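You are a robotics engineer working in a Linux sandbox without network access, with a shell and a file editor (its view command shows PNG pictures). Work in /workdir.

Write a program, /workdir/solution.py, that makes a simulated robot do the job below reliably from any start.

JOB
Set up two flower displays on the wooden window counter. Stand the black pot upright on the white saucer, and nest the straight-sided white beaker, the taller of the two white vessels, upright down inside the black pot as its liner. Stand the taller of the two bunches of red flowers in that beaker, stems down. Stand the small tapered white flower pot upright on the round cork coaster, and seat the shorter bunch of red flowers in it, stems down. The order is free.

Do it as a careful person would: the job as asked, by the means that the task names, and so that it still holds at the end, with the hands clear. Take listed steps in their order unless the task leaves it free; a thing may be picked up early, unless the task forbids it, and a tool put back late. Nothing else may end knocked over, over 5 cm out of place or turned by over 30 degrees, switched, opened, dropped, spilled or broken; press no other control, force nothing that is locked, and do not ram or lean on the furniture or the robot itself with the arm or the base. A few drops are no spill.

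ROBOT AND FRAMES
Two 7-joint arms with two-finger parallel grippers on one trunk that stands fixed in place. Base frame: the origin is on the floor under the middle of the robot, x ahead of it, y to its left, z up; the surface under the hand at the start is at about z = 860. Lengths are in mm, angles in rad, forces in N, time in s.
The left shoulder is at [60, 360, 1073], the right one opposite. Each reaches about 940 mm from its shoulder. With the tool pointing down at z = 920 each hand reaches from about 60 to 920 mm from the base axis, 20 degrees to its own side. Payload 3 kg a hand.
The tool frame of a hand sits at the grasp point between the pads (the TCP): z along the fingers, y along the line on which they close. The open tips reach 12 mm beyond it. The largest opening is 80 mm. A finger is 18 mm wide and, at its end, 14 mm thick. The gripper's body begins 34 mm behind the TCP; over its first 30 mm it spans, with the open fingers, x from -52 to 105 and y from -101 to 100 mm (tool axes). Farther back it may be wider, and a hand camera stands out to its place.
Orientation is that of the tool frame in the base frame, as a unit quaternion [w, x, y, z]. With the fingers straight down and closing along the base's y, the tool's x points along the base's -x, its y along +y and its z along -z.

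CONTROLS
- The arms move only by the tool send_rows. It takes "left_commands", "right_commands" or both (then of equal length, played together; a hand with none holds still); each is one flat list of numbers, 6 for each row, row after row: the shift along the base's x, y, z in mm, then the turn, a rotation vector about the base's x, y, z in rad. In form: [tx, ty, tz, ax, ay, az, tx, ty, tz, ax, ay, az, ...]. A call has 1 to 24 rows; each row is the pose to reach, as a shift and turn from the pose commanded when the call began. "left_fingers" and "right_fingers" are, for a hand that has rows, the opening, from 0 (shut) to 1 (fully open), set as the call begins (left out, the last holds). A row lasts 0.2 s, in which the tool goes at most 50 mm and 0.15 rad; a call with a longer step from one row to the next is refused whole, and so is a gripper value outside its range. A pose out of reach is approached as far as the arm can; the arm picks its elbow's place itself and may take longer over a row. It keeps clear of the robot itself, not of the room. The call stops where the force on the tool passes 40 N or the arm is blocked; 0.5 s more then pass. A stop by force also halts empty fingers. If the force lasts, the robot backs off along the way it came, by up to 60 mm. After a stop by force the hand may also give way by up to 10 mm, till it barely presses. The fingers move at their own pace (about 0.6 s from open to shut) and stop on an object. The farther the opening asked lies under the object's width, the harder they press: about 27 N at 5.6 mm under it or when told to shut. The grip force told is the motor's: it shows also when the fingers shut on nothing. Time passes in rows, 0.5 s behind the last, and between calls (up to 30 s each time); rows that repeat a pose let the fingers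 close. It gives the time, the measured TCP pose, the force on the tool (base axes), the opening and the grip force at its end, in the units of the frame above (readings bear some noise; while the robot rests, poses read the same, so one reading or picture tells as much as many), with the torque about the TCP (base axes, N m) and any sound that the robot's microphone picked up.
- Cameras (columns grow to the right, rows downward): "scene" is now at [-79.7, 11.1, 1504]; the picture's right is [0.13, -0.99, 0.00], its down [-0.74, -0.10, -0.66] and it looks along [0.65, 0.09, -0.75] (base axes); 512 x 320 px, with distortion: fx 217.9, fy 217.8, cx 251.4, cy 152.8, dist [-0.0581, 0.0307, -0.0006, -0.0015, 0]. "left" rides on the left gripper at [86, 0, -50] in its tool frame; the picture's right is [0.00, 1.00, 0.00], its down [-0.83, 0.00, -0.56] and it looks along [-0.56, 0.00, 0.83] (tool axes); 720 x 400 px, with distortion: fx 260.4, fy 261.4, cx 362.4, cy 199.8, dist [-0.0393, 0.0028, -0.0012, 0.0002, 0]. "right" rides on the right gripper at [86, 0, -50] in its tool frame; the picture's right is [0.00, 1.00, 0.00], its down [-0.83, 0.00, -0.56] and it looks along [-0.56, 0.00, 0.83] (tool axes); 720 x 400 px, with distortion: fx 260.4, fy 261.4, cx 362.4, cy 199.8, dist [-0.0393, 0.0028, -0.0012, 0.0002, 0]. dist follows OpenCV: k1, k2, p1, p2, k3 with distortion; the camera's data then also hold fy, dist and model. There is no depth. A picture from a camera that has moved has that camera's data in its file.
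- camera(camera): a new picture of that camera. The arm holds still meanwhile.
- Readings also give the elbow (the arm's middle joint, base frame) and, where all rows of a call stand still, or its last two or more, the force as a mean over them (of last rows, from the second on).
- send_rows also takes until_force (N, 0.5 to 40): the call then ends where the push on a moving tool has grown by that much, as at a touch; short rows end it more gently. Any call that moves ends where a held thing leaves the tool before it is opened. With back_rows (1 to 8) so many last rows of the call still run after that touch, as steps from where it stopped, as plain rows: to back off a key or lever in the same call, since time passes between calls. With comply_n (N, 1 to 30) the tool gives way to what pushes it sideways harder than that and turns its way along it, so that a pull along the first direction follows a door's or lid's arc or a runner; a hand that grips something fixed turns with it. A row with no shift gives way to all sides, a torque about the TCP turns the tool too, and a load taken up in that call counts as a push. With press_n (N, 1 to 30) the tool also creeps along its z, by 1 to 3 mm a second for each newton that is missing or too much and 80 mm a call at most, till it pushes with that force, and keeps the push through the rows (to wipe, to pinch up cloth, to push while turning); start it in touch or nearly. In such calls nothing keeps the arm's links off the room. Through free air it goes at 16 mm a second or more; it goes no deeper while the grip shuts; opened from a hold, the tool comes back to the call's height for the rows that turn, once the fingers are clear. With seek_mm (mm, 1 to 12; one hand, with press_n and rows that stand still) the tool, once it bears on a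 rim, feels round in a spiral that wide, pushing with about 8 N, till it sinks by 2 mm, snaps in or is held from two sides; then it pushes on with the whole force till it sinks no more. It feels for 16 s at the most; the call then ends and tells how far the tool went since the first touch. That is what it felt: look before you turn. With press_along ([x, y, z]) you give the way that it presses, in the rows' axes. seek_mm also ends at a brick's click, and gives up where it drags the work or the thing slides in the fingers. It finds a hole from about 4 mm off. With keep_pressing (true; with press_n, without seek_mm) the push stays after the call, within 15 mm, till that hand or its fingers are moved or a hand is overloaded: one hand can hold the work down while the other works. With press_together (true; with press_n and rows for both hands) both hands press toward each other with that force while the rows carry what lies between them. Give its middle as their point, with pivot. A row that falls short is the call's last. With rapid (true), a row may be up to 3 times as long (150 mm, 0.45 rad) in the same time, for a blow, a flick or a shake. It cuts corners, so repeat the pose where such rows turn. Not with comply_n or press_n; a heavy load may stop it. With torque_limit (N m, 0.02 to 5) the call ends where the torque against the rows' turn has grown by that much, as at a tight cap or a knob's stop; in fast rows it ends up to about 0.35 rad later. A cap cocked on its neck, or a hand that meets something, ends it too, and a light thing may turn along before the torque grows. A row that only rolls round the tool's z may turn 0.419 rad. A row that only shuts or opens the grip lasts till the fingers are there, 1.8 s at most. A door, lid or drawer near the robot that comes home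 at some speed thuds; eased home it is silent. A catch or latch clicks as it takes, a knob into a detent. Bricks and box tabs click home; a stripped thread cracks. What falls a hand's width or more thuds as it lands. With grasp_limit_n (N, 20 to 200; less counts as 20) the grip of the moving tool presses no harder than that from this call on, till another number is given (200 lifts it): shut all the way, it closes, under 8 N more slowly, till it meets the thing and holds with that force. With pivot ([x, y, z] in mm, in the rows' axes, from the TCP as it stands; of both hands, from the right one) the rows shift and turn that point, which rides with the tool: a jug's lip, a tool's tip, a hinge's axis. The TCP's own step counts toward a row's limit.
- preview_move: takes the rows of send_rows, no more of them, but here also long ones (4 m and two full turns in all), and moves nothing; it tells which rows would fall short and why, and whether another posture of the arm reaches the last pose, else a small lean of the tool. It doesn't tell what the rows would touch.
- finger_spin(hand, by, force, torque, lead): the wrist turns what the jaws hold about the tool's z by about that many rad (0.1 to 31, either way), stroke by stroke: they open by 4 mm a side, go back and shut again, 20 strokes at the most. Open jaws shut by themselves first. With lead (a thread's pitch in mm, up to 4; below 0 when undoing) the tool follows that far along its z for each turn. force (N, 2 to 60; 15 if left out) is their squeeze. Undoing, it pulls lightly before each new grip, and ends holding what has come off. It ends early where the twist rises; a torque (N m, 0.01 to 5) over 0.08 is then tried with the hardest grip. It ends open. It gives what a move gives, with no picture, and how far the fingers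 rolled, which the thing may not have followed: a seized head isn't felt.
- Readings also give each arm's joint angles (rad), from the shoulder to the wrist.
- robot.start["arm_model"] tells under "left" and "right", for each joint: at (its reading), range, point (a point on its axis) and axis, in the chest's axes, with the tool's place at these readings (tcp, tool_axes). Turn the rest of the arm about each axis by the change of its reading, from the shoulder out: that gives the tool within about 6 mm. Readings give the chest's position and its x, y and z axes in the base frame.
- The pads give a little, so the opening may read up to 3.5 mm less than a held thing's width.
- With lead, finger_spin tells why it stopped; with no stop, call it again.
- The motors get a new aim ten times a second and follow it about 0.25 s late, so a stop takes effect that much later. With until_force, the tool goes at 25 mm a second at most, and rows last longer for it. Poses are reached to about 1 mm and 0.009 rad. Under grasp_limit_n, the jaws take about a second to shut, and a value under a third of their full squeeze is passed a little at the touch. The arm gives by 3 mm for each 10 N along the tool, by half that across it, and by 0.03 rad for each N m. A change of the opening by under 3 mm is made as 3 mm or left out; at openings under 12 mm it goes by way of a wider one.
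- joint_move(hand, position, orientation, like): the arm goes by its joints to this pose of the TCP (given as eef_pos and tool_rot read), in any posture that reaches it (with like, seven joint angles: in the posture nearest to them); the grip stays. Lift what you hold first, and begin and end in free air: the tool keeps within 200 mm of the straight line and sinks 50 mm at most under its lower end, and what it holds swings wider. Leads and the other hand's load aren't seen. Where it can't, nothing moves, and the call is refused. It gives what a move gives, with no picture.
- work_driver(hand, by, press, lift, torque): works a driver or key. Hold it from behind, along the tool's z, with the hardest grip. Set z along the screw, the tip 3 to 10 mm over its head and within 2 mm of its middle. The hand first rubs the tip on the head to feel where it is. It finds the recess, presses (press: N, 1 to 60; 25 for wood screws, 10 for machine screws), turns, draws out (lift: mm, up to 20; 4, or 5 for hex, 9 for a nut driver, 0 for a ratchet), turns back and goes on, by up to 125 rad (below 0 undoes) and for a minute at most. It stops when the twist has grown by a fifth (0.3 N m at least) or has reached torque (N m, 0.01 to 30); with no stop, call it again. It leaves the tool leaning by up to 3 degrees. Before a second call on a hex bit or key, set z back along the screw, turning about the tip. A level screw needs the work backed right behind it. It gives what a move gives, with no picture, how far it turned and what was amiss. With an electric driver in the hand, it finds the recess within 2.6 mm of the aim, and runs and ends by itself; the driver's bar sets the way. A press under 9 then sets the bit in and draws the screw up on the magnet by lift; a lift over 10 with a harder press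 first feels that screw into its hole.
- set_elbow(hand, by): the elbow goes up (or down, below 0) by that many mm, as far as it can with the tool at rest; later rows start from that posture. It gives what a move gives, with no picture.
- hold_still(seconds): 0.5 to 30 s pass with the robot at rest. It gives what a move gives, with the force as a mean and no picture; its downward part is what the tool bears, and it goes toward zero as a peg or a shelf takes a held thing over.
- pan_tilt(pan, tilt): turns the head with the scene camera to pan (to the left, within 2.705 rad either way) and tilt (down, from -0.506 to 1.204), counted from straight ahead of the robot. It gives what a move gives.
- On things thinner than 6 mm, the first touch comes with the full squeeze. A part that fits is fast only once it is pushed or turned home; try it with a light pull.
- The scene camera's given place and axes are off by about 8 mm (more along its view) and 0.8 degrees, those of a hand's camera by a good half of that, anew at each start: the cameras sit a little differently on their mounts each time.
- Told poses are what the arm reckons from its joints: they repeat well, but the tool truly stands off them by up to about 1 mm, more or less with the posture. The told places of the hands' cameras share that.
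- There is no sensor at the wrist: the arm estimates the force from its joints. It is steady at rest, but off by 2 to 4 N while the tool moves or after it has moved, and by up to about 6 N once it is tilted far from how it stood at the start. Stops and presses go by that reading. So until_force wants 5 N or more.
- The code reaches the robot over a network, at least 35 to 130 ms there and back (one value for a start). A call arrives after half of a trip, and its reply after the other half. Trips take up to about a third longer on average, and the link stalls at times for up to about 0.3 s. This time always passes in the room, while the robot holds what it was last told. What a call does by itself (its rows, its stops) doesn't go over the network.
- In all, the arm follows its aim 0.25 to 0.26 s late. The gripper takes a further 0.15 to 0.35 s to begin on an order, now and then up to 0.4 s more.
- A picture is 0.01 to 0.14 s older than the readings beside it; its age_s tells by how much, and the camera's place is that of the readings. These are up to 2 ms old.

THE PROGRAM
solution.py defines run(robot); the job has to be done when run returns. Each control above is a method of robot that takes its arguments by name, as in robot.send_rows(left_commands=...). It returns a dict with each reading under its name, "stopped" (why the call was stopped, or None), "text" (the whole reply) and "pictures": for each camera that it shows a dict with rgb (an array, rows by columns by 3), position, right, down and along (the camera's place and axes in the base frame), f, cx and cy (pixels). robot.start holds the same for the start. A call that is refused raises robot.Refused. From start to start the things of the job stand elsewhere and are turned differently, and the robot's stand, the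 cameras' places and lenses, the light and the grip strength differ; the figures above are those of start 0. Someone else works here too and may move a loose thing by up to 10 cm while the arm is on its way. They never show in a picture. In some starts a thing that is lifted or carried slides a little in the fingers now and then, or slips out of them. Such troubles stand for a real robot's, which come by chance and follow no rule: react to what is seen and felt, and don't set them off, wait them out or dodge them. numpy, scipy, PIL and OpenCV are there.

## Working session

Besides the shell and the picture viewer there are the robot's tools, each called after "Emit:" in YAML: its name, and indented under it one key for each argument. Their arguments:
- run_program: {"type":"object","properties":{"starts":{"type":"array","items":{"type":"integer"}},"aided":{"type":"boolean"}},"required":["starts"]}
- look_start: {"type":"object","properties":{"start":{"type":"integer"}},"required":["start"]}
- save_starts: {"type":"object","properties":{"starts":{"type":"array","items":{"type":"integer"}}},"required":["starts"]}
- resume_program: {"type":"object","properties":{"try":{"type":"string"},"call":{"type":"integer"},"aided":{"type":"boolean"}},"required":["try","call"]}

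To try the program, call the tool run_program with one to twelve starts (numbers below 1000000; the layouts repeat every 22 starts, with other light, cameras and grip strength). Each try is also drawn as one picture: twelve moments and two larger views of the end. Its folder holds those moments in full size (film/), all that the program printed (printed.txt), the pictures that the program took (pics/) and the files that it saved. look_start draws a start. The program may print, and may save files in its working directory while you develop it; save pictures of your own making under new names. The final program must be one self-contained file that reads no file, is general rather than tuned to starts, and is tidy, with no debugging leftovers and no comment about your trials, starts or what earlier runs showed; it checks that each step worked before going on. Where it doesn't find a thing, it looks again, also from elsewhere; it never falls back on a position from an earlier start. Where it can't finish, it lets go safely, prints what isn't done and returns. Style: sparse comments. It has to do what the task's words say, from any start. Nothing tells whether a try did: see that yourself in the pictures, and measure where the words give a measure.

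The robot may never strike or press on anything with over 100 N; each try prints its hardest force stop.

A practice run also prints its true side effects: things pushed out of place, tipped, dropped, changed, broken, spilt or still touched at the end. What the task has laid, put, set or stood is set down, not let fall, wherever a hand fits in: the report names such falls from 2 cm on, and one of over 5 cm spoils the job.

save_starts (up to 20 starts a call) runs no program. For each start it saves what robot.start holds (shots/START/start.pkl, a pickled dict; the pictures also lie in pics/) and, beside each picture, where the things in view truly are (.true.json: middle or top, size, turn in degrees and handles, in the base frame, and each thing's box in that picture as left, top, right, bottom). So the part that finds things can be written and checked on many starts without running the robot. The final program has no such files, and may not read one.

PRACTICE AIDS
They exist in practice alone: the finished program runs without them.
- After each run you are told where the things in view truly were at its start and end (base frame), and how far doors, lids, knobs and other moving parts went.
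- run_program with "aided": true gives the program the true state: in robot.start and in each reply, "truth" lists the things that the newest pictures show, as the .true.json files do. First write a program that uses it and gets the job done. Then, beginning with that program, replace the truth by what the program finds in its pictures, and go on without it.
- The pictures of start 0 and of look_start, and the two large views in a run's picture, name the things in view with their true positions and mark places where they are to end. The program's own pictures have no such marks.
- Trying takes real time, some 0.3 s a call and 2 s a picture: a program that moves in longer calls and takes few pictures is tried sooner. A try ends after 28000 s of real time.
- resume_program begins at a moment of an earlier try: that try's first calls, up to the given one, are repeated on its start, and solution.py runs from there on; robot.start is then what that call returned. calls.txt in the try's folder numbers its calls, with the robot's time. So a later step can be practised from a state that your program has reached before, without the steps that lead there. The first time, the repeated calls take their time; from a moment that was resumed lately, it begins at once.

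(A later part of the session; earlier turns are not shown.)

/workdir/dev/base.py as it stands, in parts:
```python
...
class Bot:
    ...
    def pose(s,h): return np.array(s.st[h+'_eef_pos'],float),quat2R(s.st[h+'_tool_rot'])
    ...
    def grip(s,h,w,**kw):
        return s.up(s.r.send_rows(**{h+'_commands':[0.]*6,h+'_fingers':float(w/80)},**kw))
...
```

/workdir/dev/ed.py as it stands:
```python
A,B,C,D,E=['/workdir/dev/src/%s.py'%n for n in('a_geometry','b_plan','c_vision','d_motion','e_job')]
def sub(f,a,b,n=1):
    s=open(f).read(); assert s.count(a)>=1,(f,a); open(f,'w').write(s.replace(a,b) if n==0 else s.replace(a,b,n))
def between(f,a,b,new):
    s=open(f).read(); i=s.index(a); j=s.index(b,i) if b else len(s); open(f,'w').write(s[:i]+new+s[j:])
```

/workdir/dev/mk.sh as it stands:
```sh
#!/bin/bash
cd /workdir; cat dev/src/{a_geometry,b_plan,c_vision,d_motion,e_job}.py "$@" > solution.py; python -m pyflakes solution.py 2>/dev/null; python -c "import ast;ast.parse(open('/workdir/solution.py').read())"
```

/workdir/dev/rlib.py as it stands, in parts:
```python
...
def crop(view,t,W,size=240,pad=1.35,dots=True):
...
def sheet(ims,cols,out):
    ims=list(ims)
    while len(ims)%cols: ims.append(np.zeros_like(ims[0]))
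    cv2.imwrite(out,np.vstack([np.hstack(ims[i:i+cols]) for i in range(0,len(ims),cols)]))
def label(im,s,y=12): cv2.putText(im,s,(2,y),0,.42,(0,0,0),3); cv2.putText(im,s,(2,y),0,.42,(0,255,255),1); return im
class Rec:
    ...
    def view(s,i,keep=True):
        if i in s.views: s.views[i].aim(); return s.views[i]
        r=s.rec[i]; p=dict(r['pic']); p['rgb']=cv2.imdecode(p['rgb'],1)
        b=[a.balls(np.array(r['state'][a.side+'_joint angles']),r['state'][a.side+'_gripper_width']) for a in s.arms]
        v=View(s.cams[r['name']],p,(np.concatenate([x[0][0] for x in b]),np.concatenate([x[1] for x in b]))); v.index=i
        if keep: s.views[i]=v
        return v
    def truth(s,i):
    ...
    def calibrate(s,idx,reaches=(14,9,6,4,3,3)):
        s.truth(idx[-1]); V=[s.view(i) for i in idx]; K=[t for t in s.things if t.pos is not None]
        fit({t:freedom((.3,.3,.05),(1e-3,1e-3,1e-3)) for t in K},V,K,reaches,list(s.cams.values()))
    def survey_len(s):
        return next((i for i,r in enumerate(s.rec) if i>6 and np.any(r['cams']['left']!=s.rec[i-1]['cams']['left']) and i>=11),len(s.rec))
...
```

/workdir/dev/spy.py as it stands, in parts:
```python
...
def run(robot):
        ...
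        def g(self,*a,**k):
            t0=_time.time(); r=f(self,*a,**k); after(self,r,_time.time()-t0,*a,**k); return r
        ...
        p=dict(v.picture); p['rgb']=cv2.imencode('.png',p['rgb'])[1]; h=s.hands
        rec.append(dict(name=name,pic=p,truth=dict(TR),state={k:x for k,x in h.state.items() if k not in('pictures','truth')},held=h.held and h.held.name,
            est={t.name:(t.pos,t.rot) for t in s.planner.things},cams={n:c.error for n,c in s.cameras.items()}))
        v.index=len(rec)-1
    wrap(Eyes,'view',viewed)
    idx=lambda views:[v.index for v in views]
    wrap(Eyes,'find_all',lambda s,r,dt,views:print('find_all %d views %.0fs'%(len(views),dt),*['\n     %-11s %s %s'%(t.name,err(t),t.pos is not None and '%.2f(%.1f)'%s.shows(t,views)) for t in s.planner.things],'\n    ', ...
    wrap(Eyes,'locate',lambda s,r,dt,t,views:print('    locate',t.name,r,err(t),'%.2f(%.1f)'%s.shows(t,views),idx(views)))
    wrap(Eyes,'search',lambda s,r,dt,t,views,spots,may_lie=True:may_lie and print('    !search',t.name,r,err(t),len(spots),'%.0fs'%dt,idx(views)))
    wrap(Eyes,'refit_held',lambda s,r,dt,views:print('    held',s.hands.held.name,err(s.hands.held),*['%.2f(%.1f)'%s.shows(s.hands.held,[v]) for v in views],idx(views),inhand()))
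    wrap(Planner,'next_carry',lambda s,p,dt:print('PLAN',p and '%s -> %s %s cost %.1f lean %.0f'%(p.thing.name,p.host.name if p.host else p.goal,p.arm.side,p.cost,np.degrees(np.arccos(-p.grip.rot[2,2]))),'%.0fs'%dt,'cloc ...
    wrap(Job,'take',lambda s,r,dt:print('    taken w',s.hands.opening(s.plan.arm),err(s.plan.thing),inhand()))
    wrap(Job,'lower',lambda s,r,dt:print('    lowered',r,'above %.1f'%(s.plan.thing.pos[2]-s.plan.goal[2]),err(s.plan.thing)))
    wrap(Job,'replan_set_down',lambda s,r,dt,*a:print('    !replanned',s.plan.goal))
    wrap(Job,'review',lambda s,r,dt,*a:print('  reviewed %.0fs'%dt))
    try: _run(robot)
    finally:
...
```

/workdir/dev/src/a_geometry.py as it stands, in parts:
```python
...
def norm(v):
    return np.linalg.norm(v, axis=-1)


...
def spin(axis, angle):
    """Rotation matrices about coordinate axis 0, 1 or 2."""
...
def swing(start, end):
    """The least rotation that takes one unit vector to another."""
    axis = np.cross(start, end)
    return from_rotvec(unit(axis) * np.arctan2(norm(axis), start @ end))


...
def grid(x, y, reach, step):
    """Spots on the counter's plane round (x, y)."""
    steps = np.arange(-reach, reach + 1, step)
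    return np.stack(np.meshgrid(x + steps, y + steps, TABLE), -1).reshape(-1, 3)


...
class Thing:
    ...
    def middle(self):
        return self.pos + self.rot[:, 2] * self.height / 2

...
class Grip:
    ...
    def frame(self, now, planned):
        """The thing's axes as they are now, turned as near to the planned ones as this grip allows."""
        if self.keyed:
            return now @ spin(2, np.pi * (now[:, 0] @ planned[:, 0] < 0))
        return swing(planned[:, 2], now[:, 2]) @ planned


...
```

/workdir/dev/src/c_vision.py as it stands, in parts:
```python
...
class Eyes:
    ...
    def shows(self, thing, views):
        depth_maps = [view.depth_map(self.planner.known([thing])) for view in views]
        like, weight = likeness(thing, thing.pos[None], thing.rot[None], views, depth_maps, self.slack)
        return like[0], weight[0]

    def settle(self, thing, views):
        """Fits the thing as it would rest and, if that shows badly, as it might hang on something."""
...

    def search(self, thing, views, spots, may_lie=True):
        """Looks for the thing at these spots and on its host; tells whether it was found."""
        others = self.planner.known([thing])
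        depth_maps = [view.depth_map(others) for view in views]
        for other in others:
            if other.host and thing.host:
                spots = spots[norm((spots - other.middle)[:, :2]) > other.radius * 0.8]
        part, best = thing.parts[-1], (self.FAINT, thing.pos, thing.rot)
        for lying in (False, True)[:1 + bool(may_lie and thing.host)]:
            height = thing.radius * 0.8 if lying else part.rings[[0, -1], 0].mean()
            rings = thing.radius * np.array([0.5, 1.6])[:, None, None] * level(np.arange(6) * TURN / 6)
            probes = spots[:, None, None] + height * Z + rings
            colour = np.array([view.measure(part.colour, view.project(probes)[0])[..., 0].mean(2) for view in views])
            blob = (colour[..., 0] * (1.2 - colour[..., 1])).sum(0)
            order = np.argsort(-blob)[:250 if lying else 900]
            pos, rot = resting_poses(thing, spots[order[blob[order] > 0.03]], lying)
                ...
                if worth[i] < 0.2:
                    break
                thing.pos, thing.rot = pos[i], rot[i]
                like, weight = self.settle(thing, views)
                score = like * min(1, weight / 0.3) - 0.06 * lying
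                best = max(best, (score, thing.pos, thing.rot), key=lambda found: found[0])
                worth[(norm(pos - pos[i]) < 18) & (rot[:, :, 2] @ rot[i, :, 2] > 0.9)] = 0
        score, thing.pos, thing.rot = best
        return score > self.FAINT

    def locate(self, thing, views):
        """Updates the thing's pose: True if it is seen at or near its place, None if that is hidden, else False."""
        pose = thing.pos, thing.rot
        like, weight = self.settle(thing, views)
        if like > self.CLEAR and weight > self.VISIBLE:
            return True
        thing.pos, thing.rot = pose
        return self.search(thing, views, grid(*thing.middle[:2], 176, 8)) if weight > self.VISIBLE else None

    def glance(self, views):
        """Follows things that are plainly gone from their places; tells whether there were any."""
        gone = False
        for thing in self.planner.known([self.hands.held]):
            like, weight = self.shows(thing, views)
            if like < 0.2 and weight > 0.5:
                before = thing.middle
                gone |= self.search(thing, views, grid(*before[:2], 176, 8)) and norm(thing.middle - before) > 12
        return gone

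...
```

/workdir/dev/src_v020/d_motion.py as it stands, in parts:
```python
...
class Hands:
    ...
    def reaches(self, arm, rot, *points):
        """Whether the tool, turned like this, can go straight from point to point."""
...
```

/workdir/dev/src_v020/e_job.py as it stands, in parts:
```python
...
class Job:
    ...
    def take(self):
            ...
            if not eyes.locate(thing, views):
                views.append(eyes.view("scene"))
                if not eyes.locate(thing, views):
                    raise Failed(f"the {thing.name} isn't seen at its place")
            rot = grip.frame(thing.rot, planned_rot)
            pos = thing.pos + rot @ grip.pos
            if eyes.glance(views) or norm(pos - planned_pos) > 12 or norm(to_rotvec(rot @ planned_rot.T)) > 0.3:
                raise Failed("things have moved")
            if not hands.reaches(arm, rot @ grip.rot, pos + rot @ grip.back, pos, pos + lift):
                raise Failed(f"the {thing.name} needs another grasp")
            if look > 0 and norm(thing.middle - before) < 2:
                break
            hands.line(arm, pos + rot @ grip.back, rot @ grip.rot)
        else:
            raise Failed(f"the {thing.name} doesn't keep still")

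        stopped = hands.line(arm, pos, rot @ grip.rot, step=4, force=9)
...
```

```bash
cd /workdir; export OMP_NUM_THREADS=1; cat dev/t7.py; cat > dev/t10.py <<'E'
# crops: args run:thing:idx ...
from rlib import *
ims=[]; cache={}
for a in sys.argv[1:]:
    r,n,i=a.split(':'); i=int(i); n={'s':'small pot','p':'black pot','b':'beaker','t':'tall bunch','h':'short bunch','u':'saucer','c':'coaster'}[n]
    if r not in cache: cache[r]=Rec(r); cache[r].calibrate(list(range(cache[r].survey_len())))
    R=cache[r]; R.eyes.slack=1.5; R.truth(i); v=R.view(i); t=R.T[n]
    l=R.eyes.shows(t,[v])
    ims+= [label(crop(v,t,R.things,300,1.8,False),a+' %.2f(%.1f)'%l),crop(v,t,R.things,300,1.8)]
sheet(ims,4,'/workdir/dev/m.png')
E
cd dev; python t10.py 020_start41:s:12 020_start41:s:13 020_start41:s:17 020_start41:s:14 020_start41:s:15 020_start22:p:22
```

```text
# show recorded views with the program's estimates: t7 run scale idx...
from rlib import *
R=Rec(sys.argv[1]); sc=float(sys.argv[2]); ims=[]
for i in map(int,sys.argv[3:]):
    for n,c in R.cams.items(): c.error=R.rec[i]['cams'][n]
    R.est(min(i+2,len(R)-1) if 0 else i); v=R.view(i); im=draw(v,R.things,2,r=1)
    ims.append(label(cv2.resize(im,(int(720*sc),int(400*sc)),interpolation=cv2.INTER_AREA),'%d %s'%(i,R.rec[i]['name'])))
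sheet(ims,min(len(ims),2 if sc>.8 else 3),'dev/m.png')
```

View /workdir/dev/m.png

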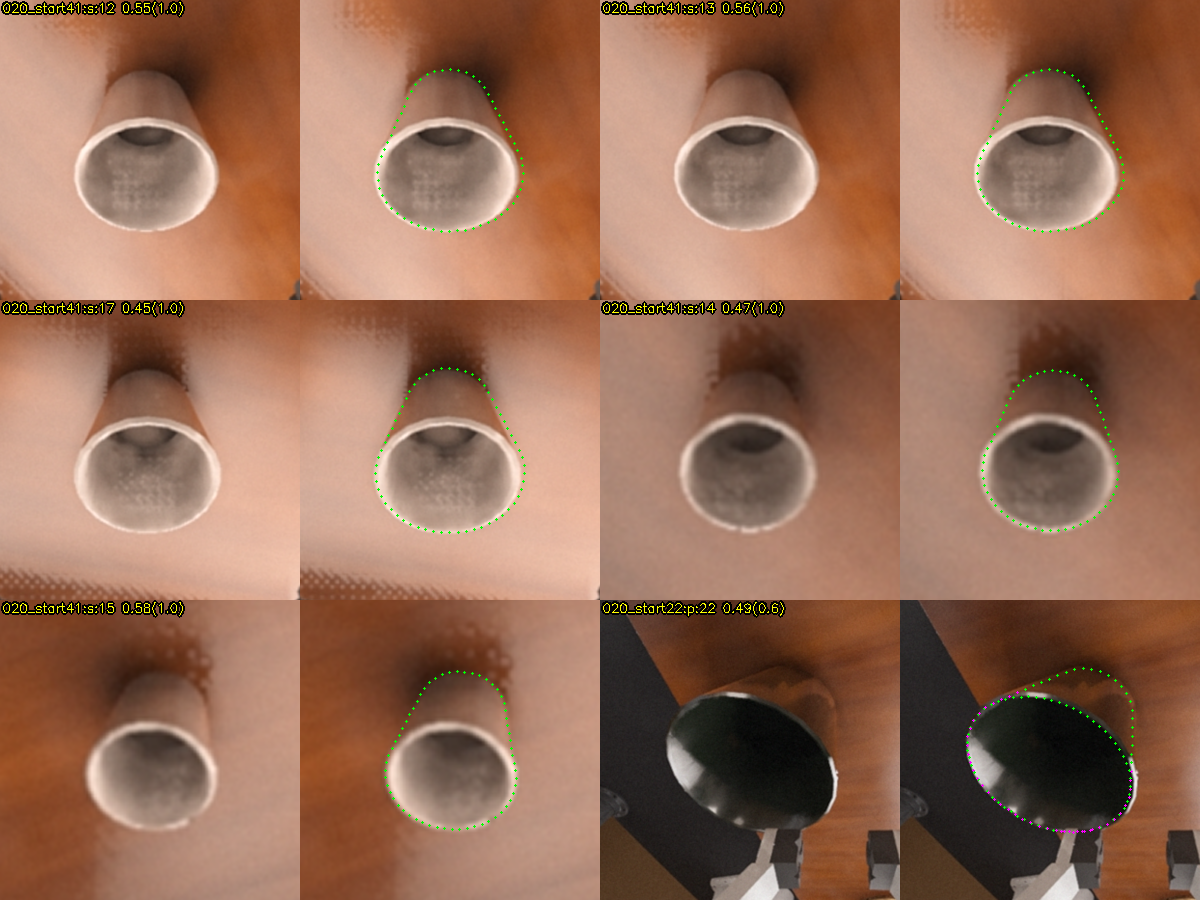

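```bash
cd /workdir/dev; export OMP_NUM_THREADS=1; python - <<'E'
from ed import *
sub(C,'''    def search(self, thing, views, spots, may_lie=True):
        """Looks for the thing at these spots and on its host; tells whether it was found."""''','''    def search(self, thing, views, spots, may_lie=True, least=FAINT):
        """Looks for the thing at these spots and on its host; tells whether it was found."""''')
sub(C,"best = thing.parts[-1], (self.FAINT, thing.pos, thing.rot)","best = thing.parts[-1], (least, thing.pos, thing.rot)")
sub(C,"        return score > self.FAINT\n","        return score > least\n")
between(C,'''        pose = thing.pos, thing.rot
        like, weight = self.settle(thing, views)
        if like > self.CLEAR and''','    def glance(','''        pose, nearby = (thing.pos, thing.rot), grid(*thing.middle[:2], 176, 8)
        like, weight = self.settle(thing, views)
        if like > self.FAINT and weight > self.VISIBLE and (like > self.CLEAR or norm(thing.pos - pose[0]) < 5):
            if like < self.CLEAR:
                self.search(thing, views, nearby, least=like + 0.2)
            return True
        thing.pos, thing.rot = pose
        return self.search(thing, views, nearby) if weight > self.VISIBLE else None

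''')
sub(A,'''        if self.keyed:
            return now @ spin(2, np.pi * (now[:, 0] @ planned[:, 0] < 0))
        return swing(planned[:, 2], now[:, 2]) @ planned
''','''        near = swing(planned[:, 2], now[:, 2]) @ planned
        agreement = now[:, 0] @ near[:, 0]
        return now @ spin(2, np.pi * (agreement < 0)) if self.keyed and abs(agreement) < 0.985 else near
''')
sub(E,"hands.reaches(arm, rot @ grip.rot, pos + rot @ grip.back, pos, pos + lift)","hands.reaches(arm, rot @ grip.rot, pos, pos + 0.9 * lift)")
sub('/workdir/dev/spy.py',"lambda s,r,dt,t,views,spots,may_lie=True:may_lie and print('    !search',t.name,r,","lambda s,r,dt,t,views,spots,may_lie=True,least=0:may_lie and print('    !search',t.name,r if not least else 'kept' if not r else 'BEATEN',")
E
cat > drop.py <<'E'

# ---- development: let the held thing fall once
import os as _os
_DROPS={0:('tall bunch',1),1:('tall bunch',2),3:('tall bunch',0),4:('tall bunch',1),5:('short bunch',1),6:('short bunch',2),7:('short bunch',1),
        8:('beaker',1),9:('beaker',2),10:('beaker',1),12:('black pot',1),17:('black pot',2)}
_D={'n':0,'done':False}
def hook(job,c,k,r):
    st=int(_os.getcwd().split('start')[-1].split('_')[0]); h=job.hands
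    if _D['done'] or st not in _DROPS or not h.held or h.held.name!=_DROPS[st][0]: return
    side=h.holder.side
    if c=='joint_move' and k['hand']==side: _D['n']+=1
    elif c!='camera': return
    if _D['n']>=_DROPS[st][1] or (_D['n'] and c=='camera'):
        _D['done']=True; g=job.plan.grip
        print('   !!INJECT drop',h.held.name,'foot',h.held.pos)
        h.robot.send_rows(**{side+'_commands':[0.0]*6,side+'_fingers':g.free/80})
        h.robot.hold_still(seconds=1.5)
        q=h.robot.send_rows(**{side+'_commands':[0.0]*6,side+'_fingers':g.tight/80})
        h.state.update(q)
        if c=='joint_move': r['stopped']='the held thing left the tool (injected)'
E
cd ..; dev/mk.sh dev/spy.py dev/drop.py
```

```text
(no output)
```

Emit:
run_program:
  starts: [0,1,3,4,5,6,7,8,9,10,12,17]
  aided: true

```text
start 0: the program ran to its end; ended at 1853 s after 1685 calls; force stops 0; side effects: none; picture: runs/021_start0/film.png
truly, at the start (base frame, mm): flower pot middle [352.0, 159.0, 903.0], turned 95.0 degrees; saucer middle [591.0, 107.0, 870.0], turned 174.0 degrees; beaker middle [486.0, 244.0, 895.0], turned 43.0 degrees; bunch of flowers middle [771.0, -39.0, 945.0], turned -83.0 degrees; shelf cup top [486.0, 244.0, 864.0], turned 43.0 degrees; flower pot middle [565.0, -200.0, 888.0], turned -159.0 degrees; coaster middle [391.0, -186.0, 863.0], turned 170.0 degrees; bunch of flowers middle [781.0, 252.0, 910.0], turned 145.0 degrees; flowers red pot top [565.0, -200.0, 865.0], turned -159.0 degrees
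truly, at the end (base frame, mm): flower pot middle [592.0, 106.0, 909.0], turned 142.0 degrees; saucer middle [591.0, 107.0, 870.0], turned 174.0 degrees; beaker middle [412.0, -193.0, 901.0], turned -20.0 degrees; flowers yellow pot top [592.0, 106.0, 871.0], turned 142.0 degrees; bunch of flowers middle [771.0, -39.0, 945.0], turned -83.0 degrees; shelf cup top [412.0, -193.0, 870.0], turned -20.0 degrees; flower pot middle [573.0, -109.0, 888.0], turned -153.0 degrees; coaster middle [397.0, -191.0, 863.0], turned 170.0 degrees; bunch of flowers middle [781.0, 252.0, 910.0], turned 145.0 degrees; flowers red pot top [573.0, -109.0, 865.0], turned -153.0 degrees

start 1: the program ran to its end; ended at 463 s after 303 calls; force stops 0; side effects: flowers red on the floor; flowers red was dropped, not set down; picture: runs/021_start1/film.png
truly, at the start (base frame, mm): flower pot middle [373.0, -160.0, 903.0], turned 78.0 degrees; saucer middle [626.0, -188.0, 870.0], turned 174.0 degrees; beaker middle [500.0, 95.0, 895.0], turned 21.0 degrees; bunch of flowers middle [935.0, -366.0, 945.0], turned 50.0 degrees; shelf cup top [500.0, 95.0, 864.0], turned 21.0 degrees; flower pot middle [485.0, -398.0, 888.0], turned -12.0 degrees; coaster middle [320.0, -17.0, 863.0], turned -41.0 degrees; bunch of flowers middle [916.0, -134.0, 910.0], turned -62.0 degrees; flowers red pot top [485.0, -398.0, 865.0], turned -12.0 degrees
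truly, at the end (base frame, mm): flower pot middle [625.0, -189.0, 909.0], turned 43.0 degrees; saucer middle [626.0, -188.0, 870.0], turned 174.0 degrees; beaker middle [624.0, -190.0, 906.0], turned -7.0 degrees; bunch of flowers middle [428.0, 299.0, 33.0], turned 44.0 degrees; flower pot middle [320.0, -17.0, 894.0], turned 33.0 degrees; coaster middle [320.0, -17.0, 863.0], turned -41.0 degrees; bunch of flowers middle [318.0, -17.0, 920.0], turned -122.0 degrees; flowers red pot top [320.0, -17.0, 871.0], turned 33.0 degrees

start 3: the program ran to its end; ended at 303 s after 218 calls; force stops 0; side effects: none; picture: runs/021_start3/film.png
truly, at the start (base frame, mm): flower pot middle [428.0, 6.0, 903.0], turned 107.0 degrees; saucer middle [705.0, -153.0, 870.0], turned -11.0 degrees; beaker middle [669.0, -2.0, 895.0], turned 0.0 degrees; flowers yellow pot top [428.0, 6.0, 865.0], turned 107.0 degrees; bunch of flowers middle [874.0, -189.0, 945.0], turned 67.0 degrees; shelf cup top [669.0, -2.0, 864.0], turned 0.0 degrees; flower pot middle [700.0, -351.0, 888.0], turned -90.0 degrees; coaster middle [342.0, -184.0, 863.0], turned 84.0 degrees; bunch of flowers middle [928.0, 53.0, 910.0], turned 167.0 degrees; flowers red pot top [700.0, -351.0, 865.0], turned -90.0 degrees
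truly, at the end (base frame, mm): flower pot middle [708.0, -151.0, 909.0], turned 72.0 degrees; saucer middle [705.0, -153.0, 870.0], turned -11.0 degrees; beaker middle [710.0, -151.0, 906.0], turned -23.0 degrees; bunch of flowers middle [926.0, -176.0, 893.0], turned -28.0 degrees; flower pot middle [340.0, -185.0, 894.0], turned -61.0 degrees; coaster middle [342.0, -184.0, 863.0], turned 84.0 degrees; bunch of flowers middle [339.0, -184.0, 920.0], turned 95.0 degrees; flowers red pot top [340.0, -185.0, 871.0], turned -61.0 degrees

start 4: the program ran to its end; ended at 341 s after 234 calls; force stops 0; side effects: none; picture: runs/021_start4/film.png
truly, at the start (base frame, mm): flower pot middle [386.0, 84.0, 903.0], turned -131.0 degrees; saucer middle [672.0, -251.0, 870.0], turned -138.0 degrees; beaker middle [524.0, 25.0, 895.0], turned -129.0 degrees; flowers yellow pot top [386.0, 84.0, 865.0], turned -131.0 degrees; bunch of flowers middle [886.0, -318.0, 945.0], turned 174.0 degrees; shelf cup top [524.0, 25.0, 864.0], turned -129.0 degrees; flower pot middle [483.0, -334.0, 888.0], turned -51.0 degrees; coaster middle [319.0, -142.0, 863.0], turned 49.0 degrees; bunch of flowers middle [891.0, -131.0, 910.0], turned 163.0 degrees; flowers red pot top [483.0, -334.0, 865.0], turned -51.0 degrees
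truly, at the end (base frame, mm): flower pot middle [673.0, -253.0, 909.0], turned -174.0 degrees; saucer middle [672.0, -251.0, 870.0], turned -139.0 degrees; beaker middle [673.0, -252.0, 906.0], turned -178.0 degrees; bunch of flowers middle [673.0, -248.0, 960.0], turned -16.0 degrees; flower pot middle [319.0, -143.0, 894.0], turned -36.0 degrees; coaster middle [319.0, -142.0, 863.0], turned 49.0 degrees; bunch of flowers middle [321.0, -143.0, 920.0], turned 84.0 degrees; flowers red pot top [319.0, -143.0, 871.0], turned -36.0 degrees

start 5: the program ran to its end; ended at 320 s after 236 calls; force stops 0; side effects: none; picture: runs/021_start5/film.png
truly, at the start (base frame, mm): flower pot middle [349.0, 220.0, 903.0], turned -106.0 degrees; saucer middle [576.0, 123.0, 870.0], turned -111.0 degrees; beaker middle [681.0, 267.0, 895.0], turned -98.0 degrees; bunch of flowers middle [916.0, -210.0, 945.0], turned -8.0 degrees; shelf cup top [681.0, 267.0, 864.0], turned -98.0 degrees; flower pot middle [521.0, -47.0, 888.0], turned -172.0 degrees; coaster middle [351.0, -175.0, 863.0], turned 2.0 degrees; bunch of flowers middle [764.0, -42.0, 910.0], turned 0.0 degrees; flowers red pot top [521.0, -47.0, 865.0], turned -172.0 degrees
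truly, at the end (base frame, mm): flower pot middle [578.0, 125.0, 909.0], turned -130.0 degrees; saucer middle [576.0, 123.0, 870.0], turned -111.0 degrees; beaker middle [577.0, 124.0, 906.0], turned -115.0 degrees; flowers yellow pot top [578.0, 125.0, 871.0], turned -130.0 degrees; bunch of flowers middle [572.0, 131.0, 962.0], turned 79.0 degrees; shelf cup top [577.0, 124.0, 875.0], turned -115.0 degrees; flower pot middle [350.0, -176.0, 894.0], turned 173.0 degrees; coaster middle [351.0, -175.0, 863.0], turned 2.0 degrees; bunch of flowers middle [350.0, -177.0, 920.0], turned -68.0 degrees; flowers red pot top [350.0, -176.0, 871.0], turned 173.0 degrees

start 6: the program ran to its end; ended at 325 s after 232 calls; force stops 0; side effects: none; picture: runs/021_start6/film.png
truly, at the start (base frame, mm): flower pot middle [592.0, -7.0, 903.0], turned 115.0 degrees; saucer middle [764.0, -158.0, 870.0], turned 77.0 degrees; beaker middle [609.0, 193.0, 895.0], turned -69.0 degrees; flowers yellow pot top [592.0, -7.0, 865.0], turned 115.0 degrees; bunch of flowers middle [936.0, -244.0, 945.0], turned -121.0 degrees; shelf cup top [609.0, 193.0, 864.0], turned -69.0 degrees; flower pot middle [700.0, -388.0, 888.0], turned -90.0 degrees; coaster middle [415.0, -199.0, 863.0], turned 62.0 degrees; bunch of flowers middle [913.0, 166.0, 910.0], turned 145.0 degrees; flowers red pot top [700.0, -388.0, 865.0], turned -90.0 degrees
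truly, at the end (base frame, mm): flower pot middle [764.0, -159.0, 909.0], turned 93.0 degrees; saucer middle [764.0, -158.0, 870.0], turned 77.0 degrees; beaker middle [764.0, -160.0, 906.0], turned -97.0 degrees; flowers yellow pot top [764.0, -159.0, 871.0], turned 93.0 degrees; bunch of flowers middle [763.0, -157.0, 962.0], turned -73.0 degrees; flower pot middle [413.0, -200.0, 894.0], turned -60.0 degrees; coaster middle [415.0, -199.0, 863.0], turned 62.0 degrees; bunch of flowers middle [407.0, -201.0, 922.0], turned -51.0 degrees

start 7: the program ran to its end; ended at 408 s after 267 calls; force stops 0; side effects: none; picture: runs/021_start7/film.png
truly, at the start (base frame, mm): flower pot middle [703.0, 132.0, 903.0], turned -138.0 degrees; saucer middle [636.0, -151.0, 870.0], turned 87.0 degrees; beaker middle [545.0, 259.0, 895.0], turned -34.0 degrees; bunch of flowers middle [809.0, -211.0, 945.0], turned 111.0 degrees; shelf cup top [545.0, 259.0, 864.0], turned -34.0 degrees; flower pot middle [514.0, -154.0, 888.0], turned 75.0 degrees; coaster middle [344.0, -7.0, 863.0], turned -14.0 degrees; bunch of flowers middle [926.0, 171.0, 910.0], turned -23.0 degrees; flowers red pot top [514.0, -154.0, 865.0], turned 75.0 degrees
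truly, at the end (base frame, mm): flower pot middle [637.0, -153.0, 909.0], turned -152.0 degrees; saucer middle [636.0, -151.0, 870.0], turned 87.0 degrees; beaker middle [638.0, -153.0, 906.0], turned -65.0 degrees; bunch of flowers middle [642.0, -150.0, 960.0], turned 169.0 degrees; flower pot middle [345.0, -7.0, 894.0], turned 91.0 degrees; coaster middle [344.0, -7.0, 863.0], turned -14.0 degrees; bunch of flowers middle [346.0, -8.0, 920.0], turned 31.0 degrees; flowers red pot top [345.0, -7.0, 871.0], turned 91.0 degrees

start 8: the program ran to its end; ended at 308 s after 218 calls; force stops 0; side effects: none; picture: runs/021_start8/film.png
truly, at the start (base frame, mm): flower pot middle [291.0, 153.0, 903.0], turned 124.0 degrees; saucer middle [662.0, 110.0, 870.0], turned 58.0 degrees; beaker middle [382.0, 240.0, 895.0], turned -37.0 degrees; bunch of flowers middle [971.0, 173.0, 945.0], turned 116.0 degrees; shelf cup top [382.0, 240.0, 864.0], turned -37.0 degrees; flower pot middle [899.0, 41.0, 888.0], turned 48.0 degrees; coaster middle [591.0, -126.0, 863.0], turned -30.0 degrees; bunch of flowers middle [840.0, 439.0, 910.0], turned -150.0 degrees; flowers red pot top [899.0, 41.0, 865.0], turned 48.0 degrees
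truly, at the end (base frame, mm): flower pot middle [663.0, 108.0, 909.0], turned 81.0 degrees; saucer middle [662.0, 110.0, 870.0], turned 58.0 degrees; beaker middle [667.0, 108.0, 906.0], turned -77.0 degrees; flowers yellow pot top [663.0, 108.0, 871.0], turned 81.0 degrees; bunch of flowers middle [663.0, 99.0, 962.0], turned 38.0 degrees; flower pot middle [590.0, -125.0, 894.0], turned 20.0 degrees; coaster middle [591.0, -126.0, 863.0], turned -30.0 degrees; bunch of flowers middle [589.0, -127.0, 920.0], turned 163.0 degrees; flowers red pot top [590.0, -125.0, 871.0], turned 20.0 degrees

start 9: the program ran to its end; ended at 683 s after 473 calls; force stops 0; side effects: none; picture: runs/021_start9/film.png
truly, at the start (base frame, mm): flower pot middle [472.0, -73.0, 903.0], turned -176.0 degrees; saucer middle [615.0, -224.0, 870.0], turned 4.0 degrees; beaker middle [629.0, 143.0, 895.0], turned -97.0 degrees; flowers yellow pot top [472.0, -73.0, 865.0], turned -176.0 degrees; bunch of flowers middle [867.0, -198.0, 945.0], turned -157.0 degrees; shelf cup top [629.0, 143.0, 864.0], turned -97.0 degrees; flower pot middle [700.0, -390.0, 888.0], turned -90.0 degrees; coaster middle [388.0, -235.0, 863.0], turned -114.0 degrees; bunch of flowers middle [850.0, 122.0, 910.0], turned -44.0 degrees; flowers red pot top [700.0, -390.0, 865.0], turned -90.0 degrees
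truly, at the end (base frame, mm): flower pot middle [612.0, -226.0, 909.0], turned 154.0 degrees; saucer middle [615.0, -224.0, 870.0], turned 3.0 degrees; beaker middle [609.0, -227.0, 906.0], turned 139.0 degrees; bunch of flowers middle [610.0, -223.0, 960.0], turned -175.0 degrees; flower pot middle [387.0, -234.0, 894.0], turned -57.0 degrees; coaster middle [387.0, -235.0, 863.0], turned -115.0 degrees; bunch of flowers middle [387.0, -233.0, 920.0], turned -90.0 degrees; flowers red pot top [387.0, -234.0, 871.0], turned -57.0 degrees

start 10: the program ran to its end; ended at 824 s after 647 calls; force stops 3, the hardest at 40 N; side effects: shelf cup tipped; picture: runs/021_start10/film.png
truly, at the start (base frame, mm): flower pot middle [579.0, 231.0, 903.0], turned -52.0 degrees; saucer middle [546.0, -79.0, 870.0], turned -40.0 degrees; beaker middle [542.0, 111.0, 895.0], turned 17.0 degrees; flowers yellow pot top [579.0, 231.0, 865.0], turned -52.0 degrees; bunch of flowers middle [738.0, -178.0, 945.0], turned -21.0 degrees; shelf cup top [542.0, 111.0, 864.0], turned 17.0 degrees; flower pot middle [499.0, -236.0, 888.0], turned -75.0 degrees; coaster middle [410.0, 118.0, 863.0], turned 40.0 degrees; bunch of flowers middle [937.0, 96.0, 910.0], turned 130.0 degrees; flowers red pot top [499.0, -236.0, 865.0], turned -75.0 degrees
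truly, at the end (base frame, mm): flower pot middle [548.0, -80.0, 909.0], turned -66.0 degrees; saucer middle [546.0, -79.0, 870.0], turned -40.0 degrees; beaker middle [650.0, 73.0, 887.0], turned 68.0 degrees; bunch of flowers middle [738.0, -178.0, 945.0], turned -21.0 degrees; shelf cup top [621.0, 86.0, 888.0], turned 68.0 degrees; flower pot middle [408.0, 119.0, 894.0], turned -12.0 degrees; coaster middle [408.0, 119.0, 863.0], turned 41.0 degrees; bunch of flowers middle [409.0, 120.0, 920.0], turned 1.0 degrees; flowers red pot top [408.0, 119.0, 871.0], turned -12.0 degrees

start 12: the program crashed; ended at 249 s after 168 calls; force stops 0; side effects: flowers yellow pot was dropped, not set down; picture: runs/021_start12/film.png
truly, at the start (base frame, mm): flower pot middle [726.0, 120.0, 903.0], turned -112.0 degrees; saucer middle [773.0, -215.0, 870.0], turned -165.0 degrees; beaker middle [751.0, -5.0, 895.0], turned -45.0 degrees; flowers yellow pot top [726.0, 120.0, 865.0], turned -112.0 degrees; bunch of flowers middle [957.0, -235.0, 945.0], turned 109.0 degrees; shelf cup top [751.0, -5.0, 864.0], turned -45.0 degrees; flower pot middle [750.0, -399.0, 888.0], turned -90.0 degrees; coaster middle [471.0, -142.0, 863.0], turned 54.0 degrees; bunch of flowers middle [855.0, 103.0, 910.0], turned -159.0 degrees; flowers red pot top [750.0, -399.0, 865.0], turned -90.0 degrees
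truly, at the end (base frame, mm): flower pot middle [774.0, 101.0, 903.0], turned -114.0 degrees; saucer middle [773.0, -215.0, 870.0], turned -165.0 degrees; beaker middle [751.0, -5.0, 895.0], turned -45.0 degrees; flowers yellow pot top [774.0, 101.0, 865.0], turned -114.0 degrees; bunch of flowers middle [616.0, -10.0, 945.0], turned 17.0 degrees; shelf cup top [751.0, -5.0, 864.0], turned -45.0 degrees; flower pot middle [471.0, -143.0, 894.0], turned -60.0 degrees; coaster middle [471.0, -142.0, 863.0], turned 54.0 degrees; bunch of flowers middle [472.0, -144.0, 920.0], turned -167.0 degrees; flowers red pot top [471.0, -143.0, 871.0], turned -60.0 degrees
Traceback (most recent call last):
  File "solution.py", line 1511, in run
    try: _run(robot)
         ~~~~^^^^^^^
  File "solution.py", line 1449, in run
    job.work()
    ~~~~~~~~^^
  File "solution.py", line 1422, in work
    self.take()
    ~~~~~~~~~^^
  File "solution.py", line 1483, in g
    t0=_time.time(); r=f(self,*a,**k); after(self,r,_time.time()-t0,*a,**k); return r
                       ~^^^^^^^^^^^^^
  File "solution.py", line 1234, in take
    views = [eyes.view(arm.side)]
             ~~~~~~~~~^^^^^^^^^^
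  File "solution.py", line 1483, in g
    t0=_time.time(); r=f(self,*a,**k); after(self,r,_time.time()-t0,*a,**k); return r
                       ~^^^^^^^^^^^^^
  File "solution.py", line 917, in view
    picture = picture or self.hands.call("camera", camera=name)["pictures"][name]
                         ~~~~~~~~~~~~~~~^^^^^^^^^^^^^^^^^^^^^^^
  File "solution.py", line 1483, in g
    t0=_time.time(); r=f(self,*a,**k); after(self,r,_time.time()-t0,*a,**k); return r
                                       ~~~~~^^^^^^^^^^^^^^^^^^^^^^^^^^^^^^^
  File "solution.py", line 1487, in called
    truth(r,c)
    ~~~~~^^^^^
  File "solution.py", line 1471, in truth
    print('   !!MOVED',n,TR[n]['centre'],t['centre'],'tilt',t['tilt'],c,r['clock'])
                                                                        ~^^^^^^^^^
KeyError: 'clock'

start 17: the program ran to its end; ended at 444 s after 306 calls; force stops 0; side effects: flowers yellow pot was dropped, not set down; flower pot was let fall 13 cm into its place; picture: runs/021_start17/film.png
truly, at the start (base frame, mm): flower pot middle [468.0, 21.0, 903.0], turned 10.0 degrees; saucer middle [729.0, -191.0, 870.0], turned -87.0 degrees; beaker middle [906.0, 72.0, 895.0], turned 103.0 degrees; bunch of flowers middle [898.0, -247.0, 945.0], turned 127.0 degrees; shelf cup top [906.0, 72.0, 864.0], turned 103.0 degrees; flower pot middle [597.0, -247.0, 888.0], turned -4.0 degrees; coaster middle [419.0, -217.0, 863.0], turned 74.0 degrees; bunch of flowers middle [891.0, 166.0, 910.0], turned 14.0 degrees; flowers red pot top [597.0, -247.0, 865.0], turned -4.0 degrees
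truly, at the end (base frame, mm): flower pot middle [726.0, -191.0, 909.0], turned -15.0 degrees; saucer middle [730.0, -191.0, 870.0], turned -87.0 degrees; beaker middle [723.0, -190.0, 906.0], turned 140.0 degrees; bunch of flowers middle [725.0, -186.0, 960.0], turned -159.0 degrees; flower pot middle [420.0, -217.0, 894.0], turned 11.0 degrees; coaster middle [419.0, -217.0, 863.0], turned 74.0 degrees; bunch of flowers middle [420.0, -217.0, 920.0], turned -41.0 degrees; flowers red pot top [420.0, -217.0, 871.0], turned 11.0 degrees
```

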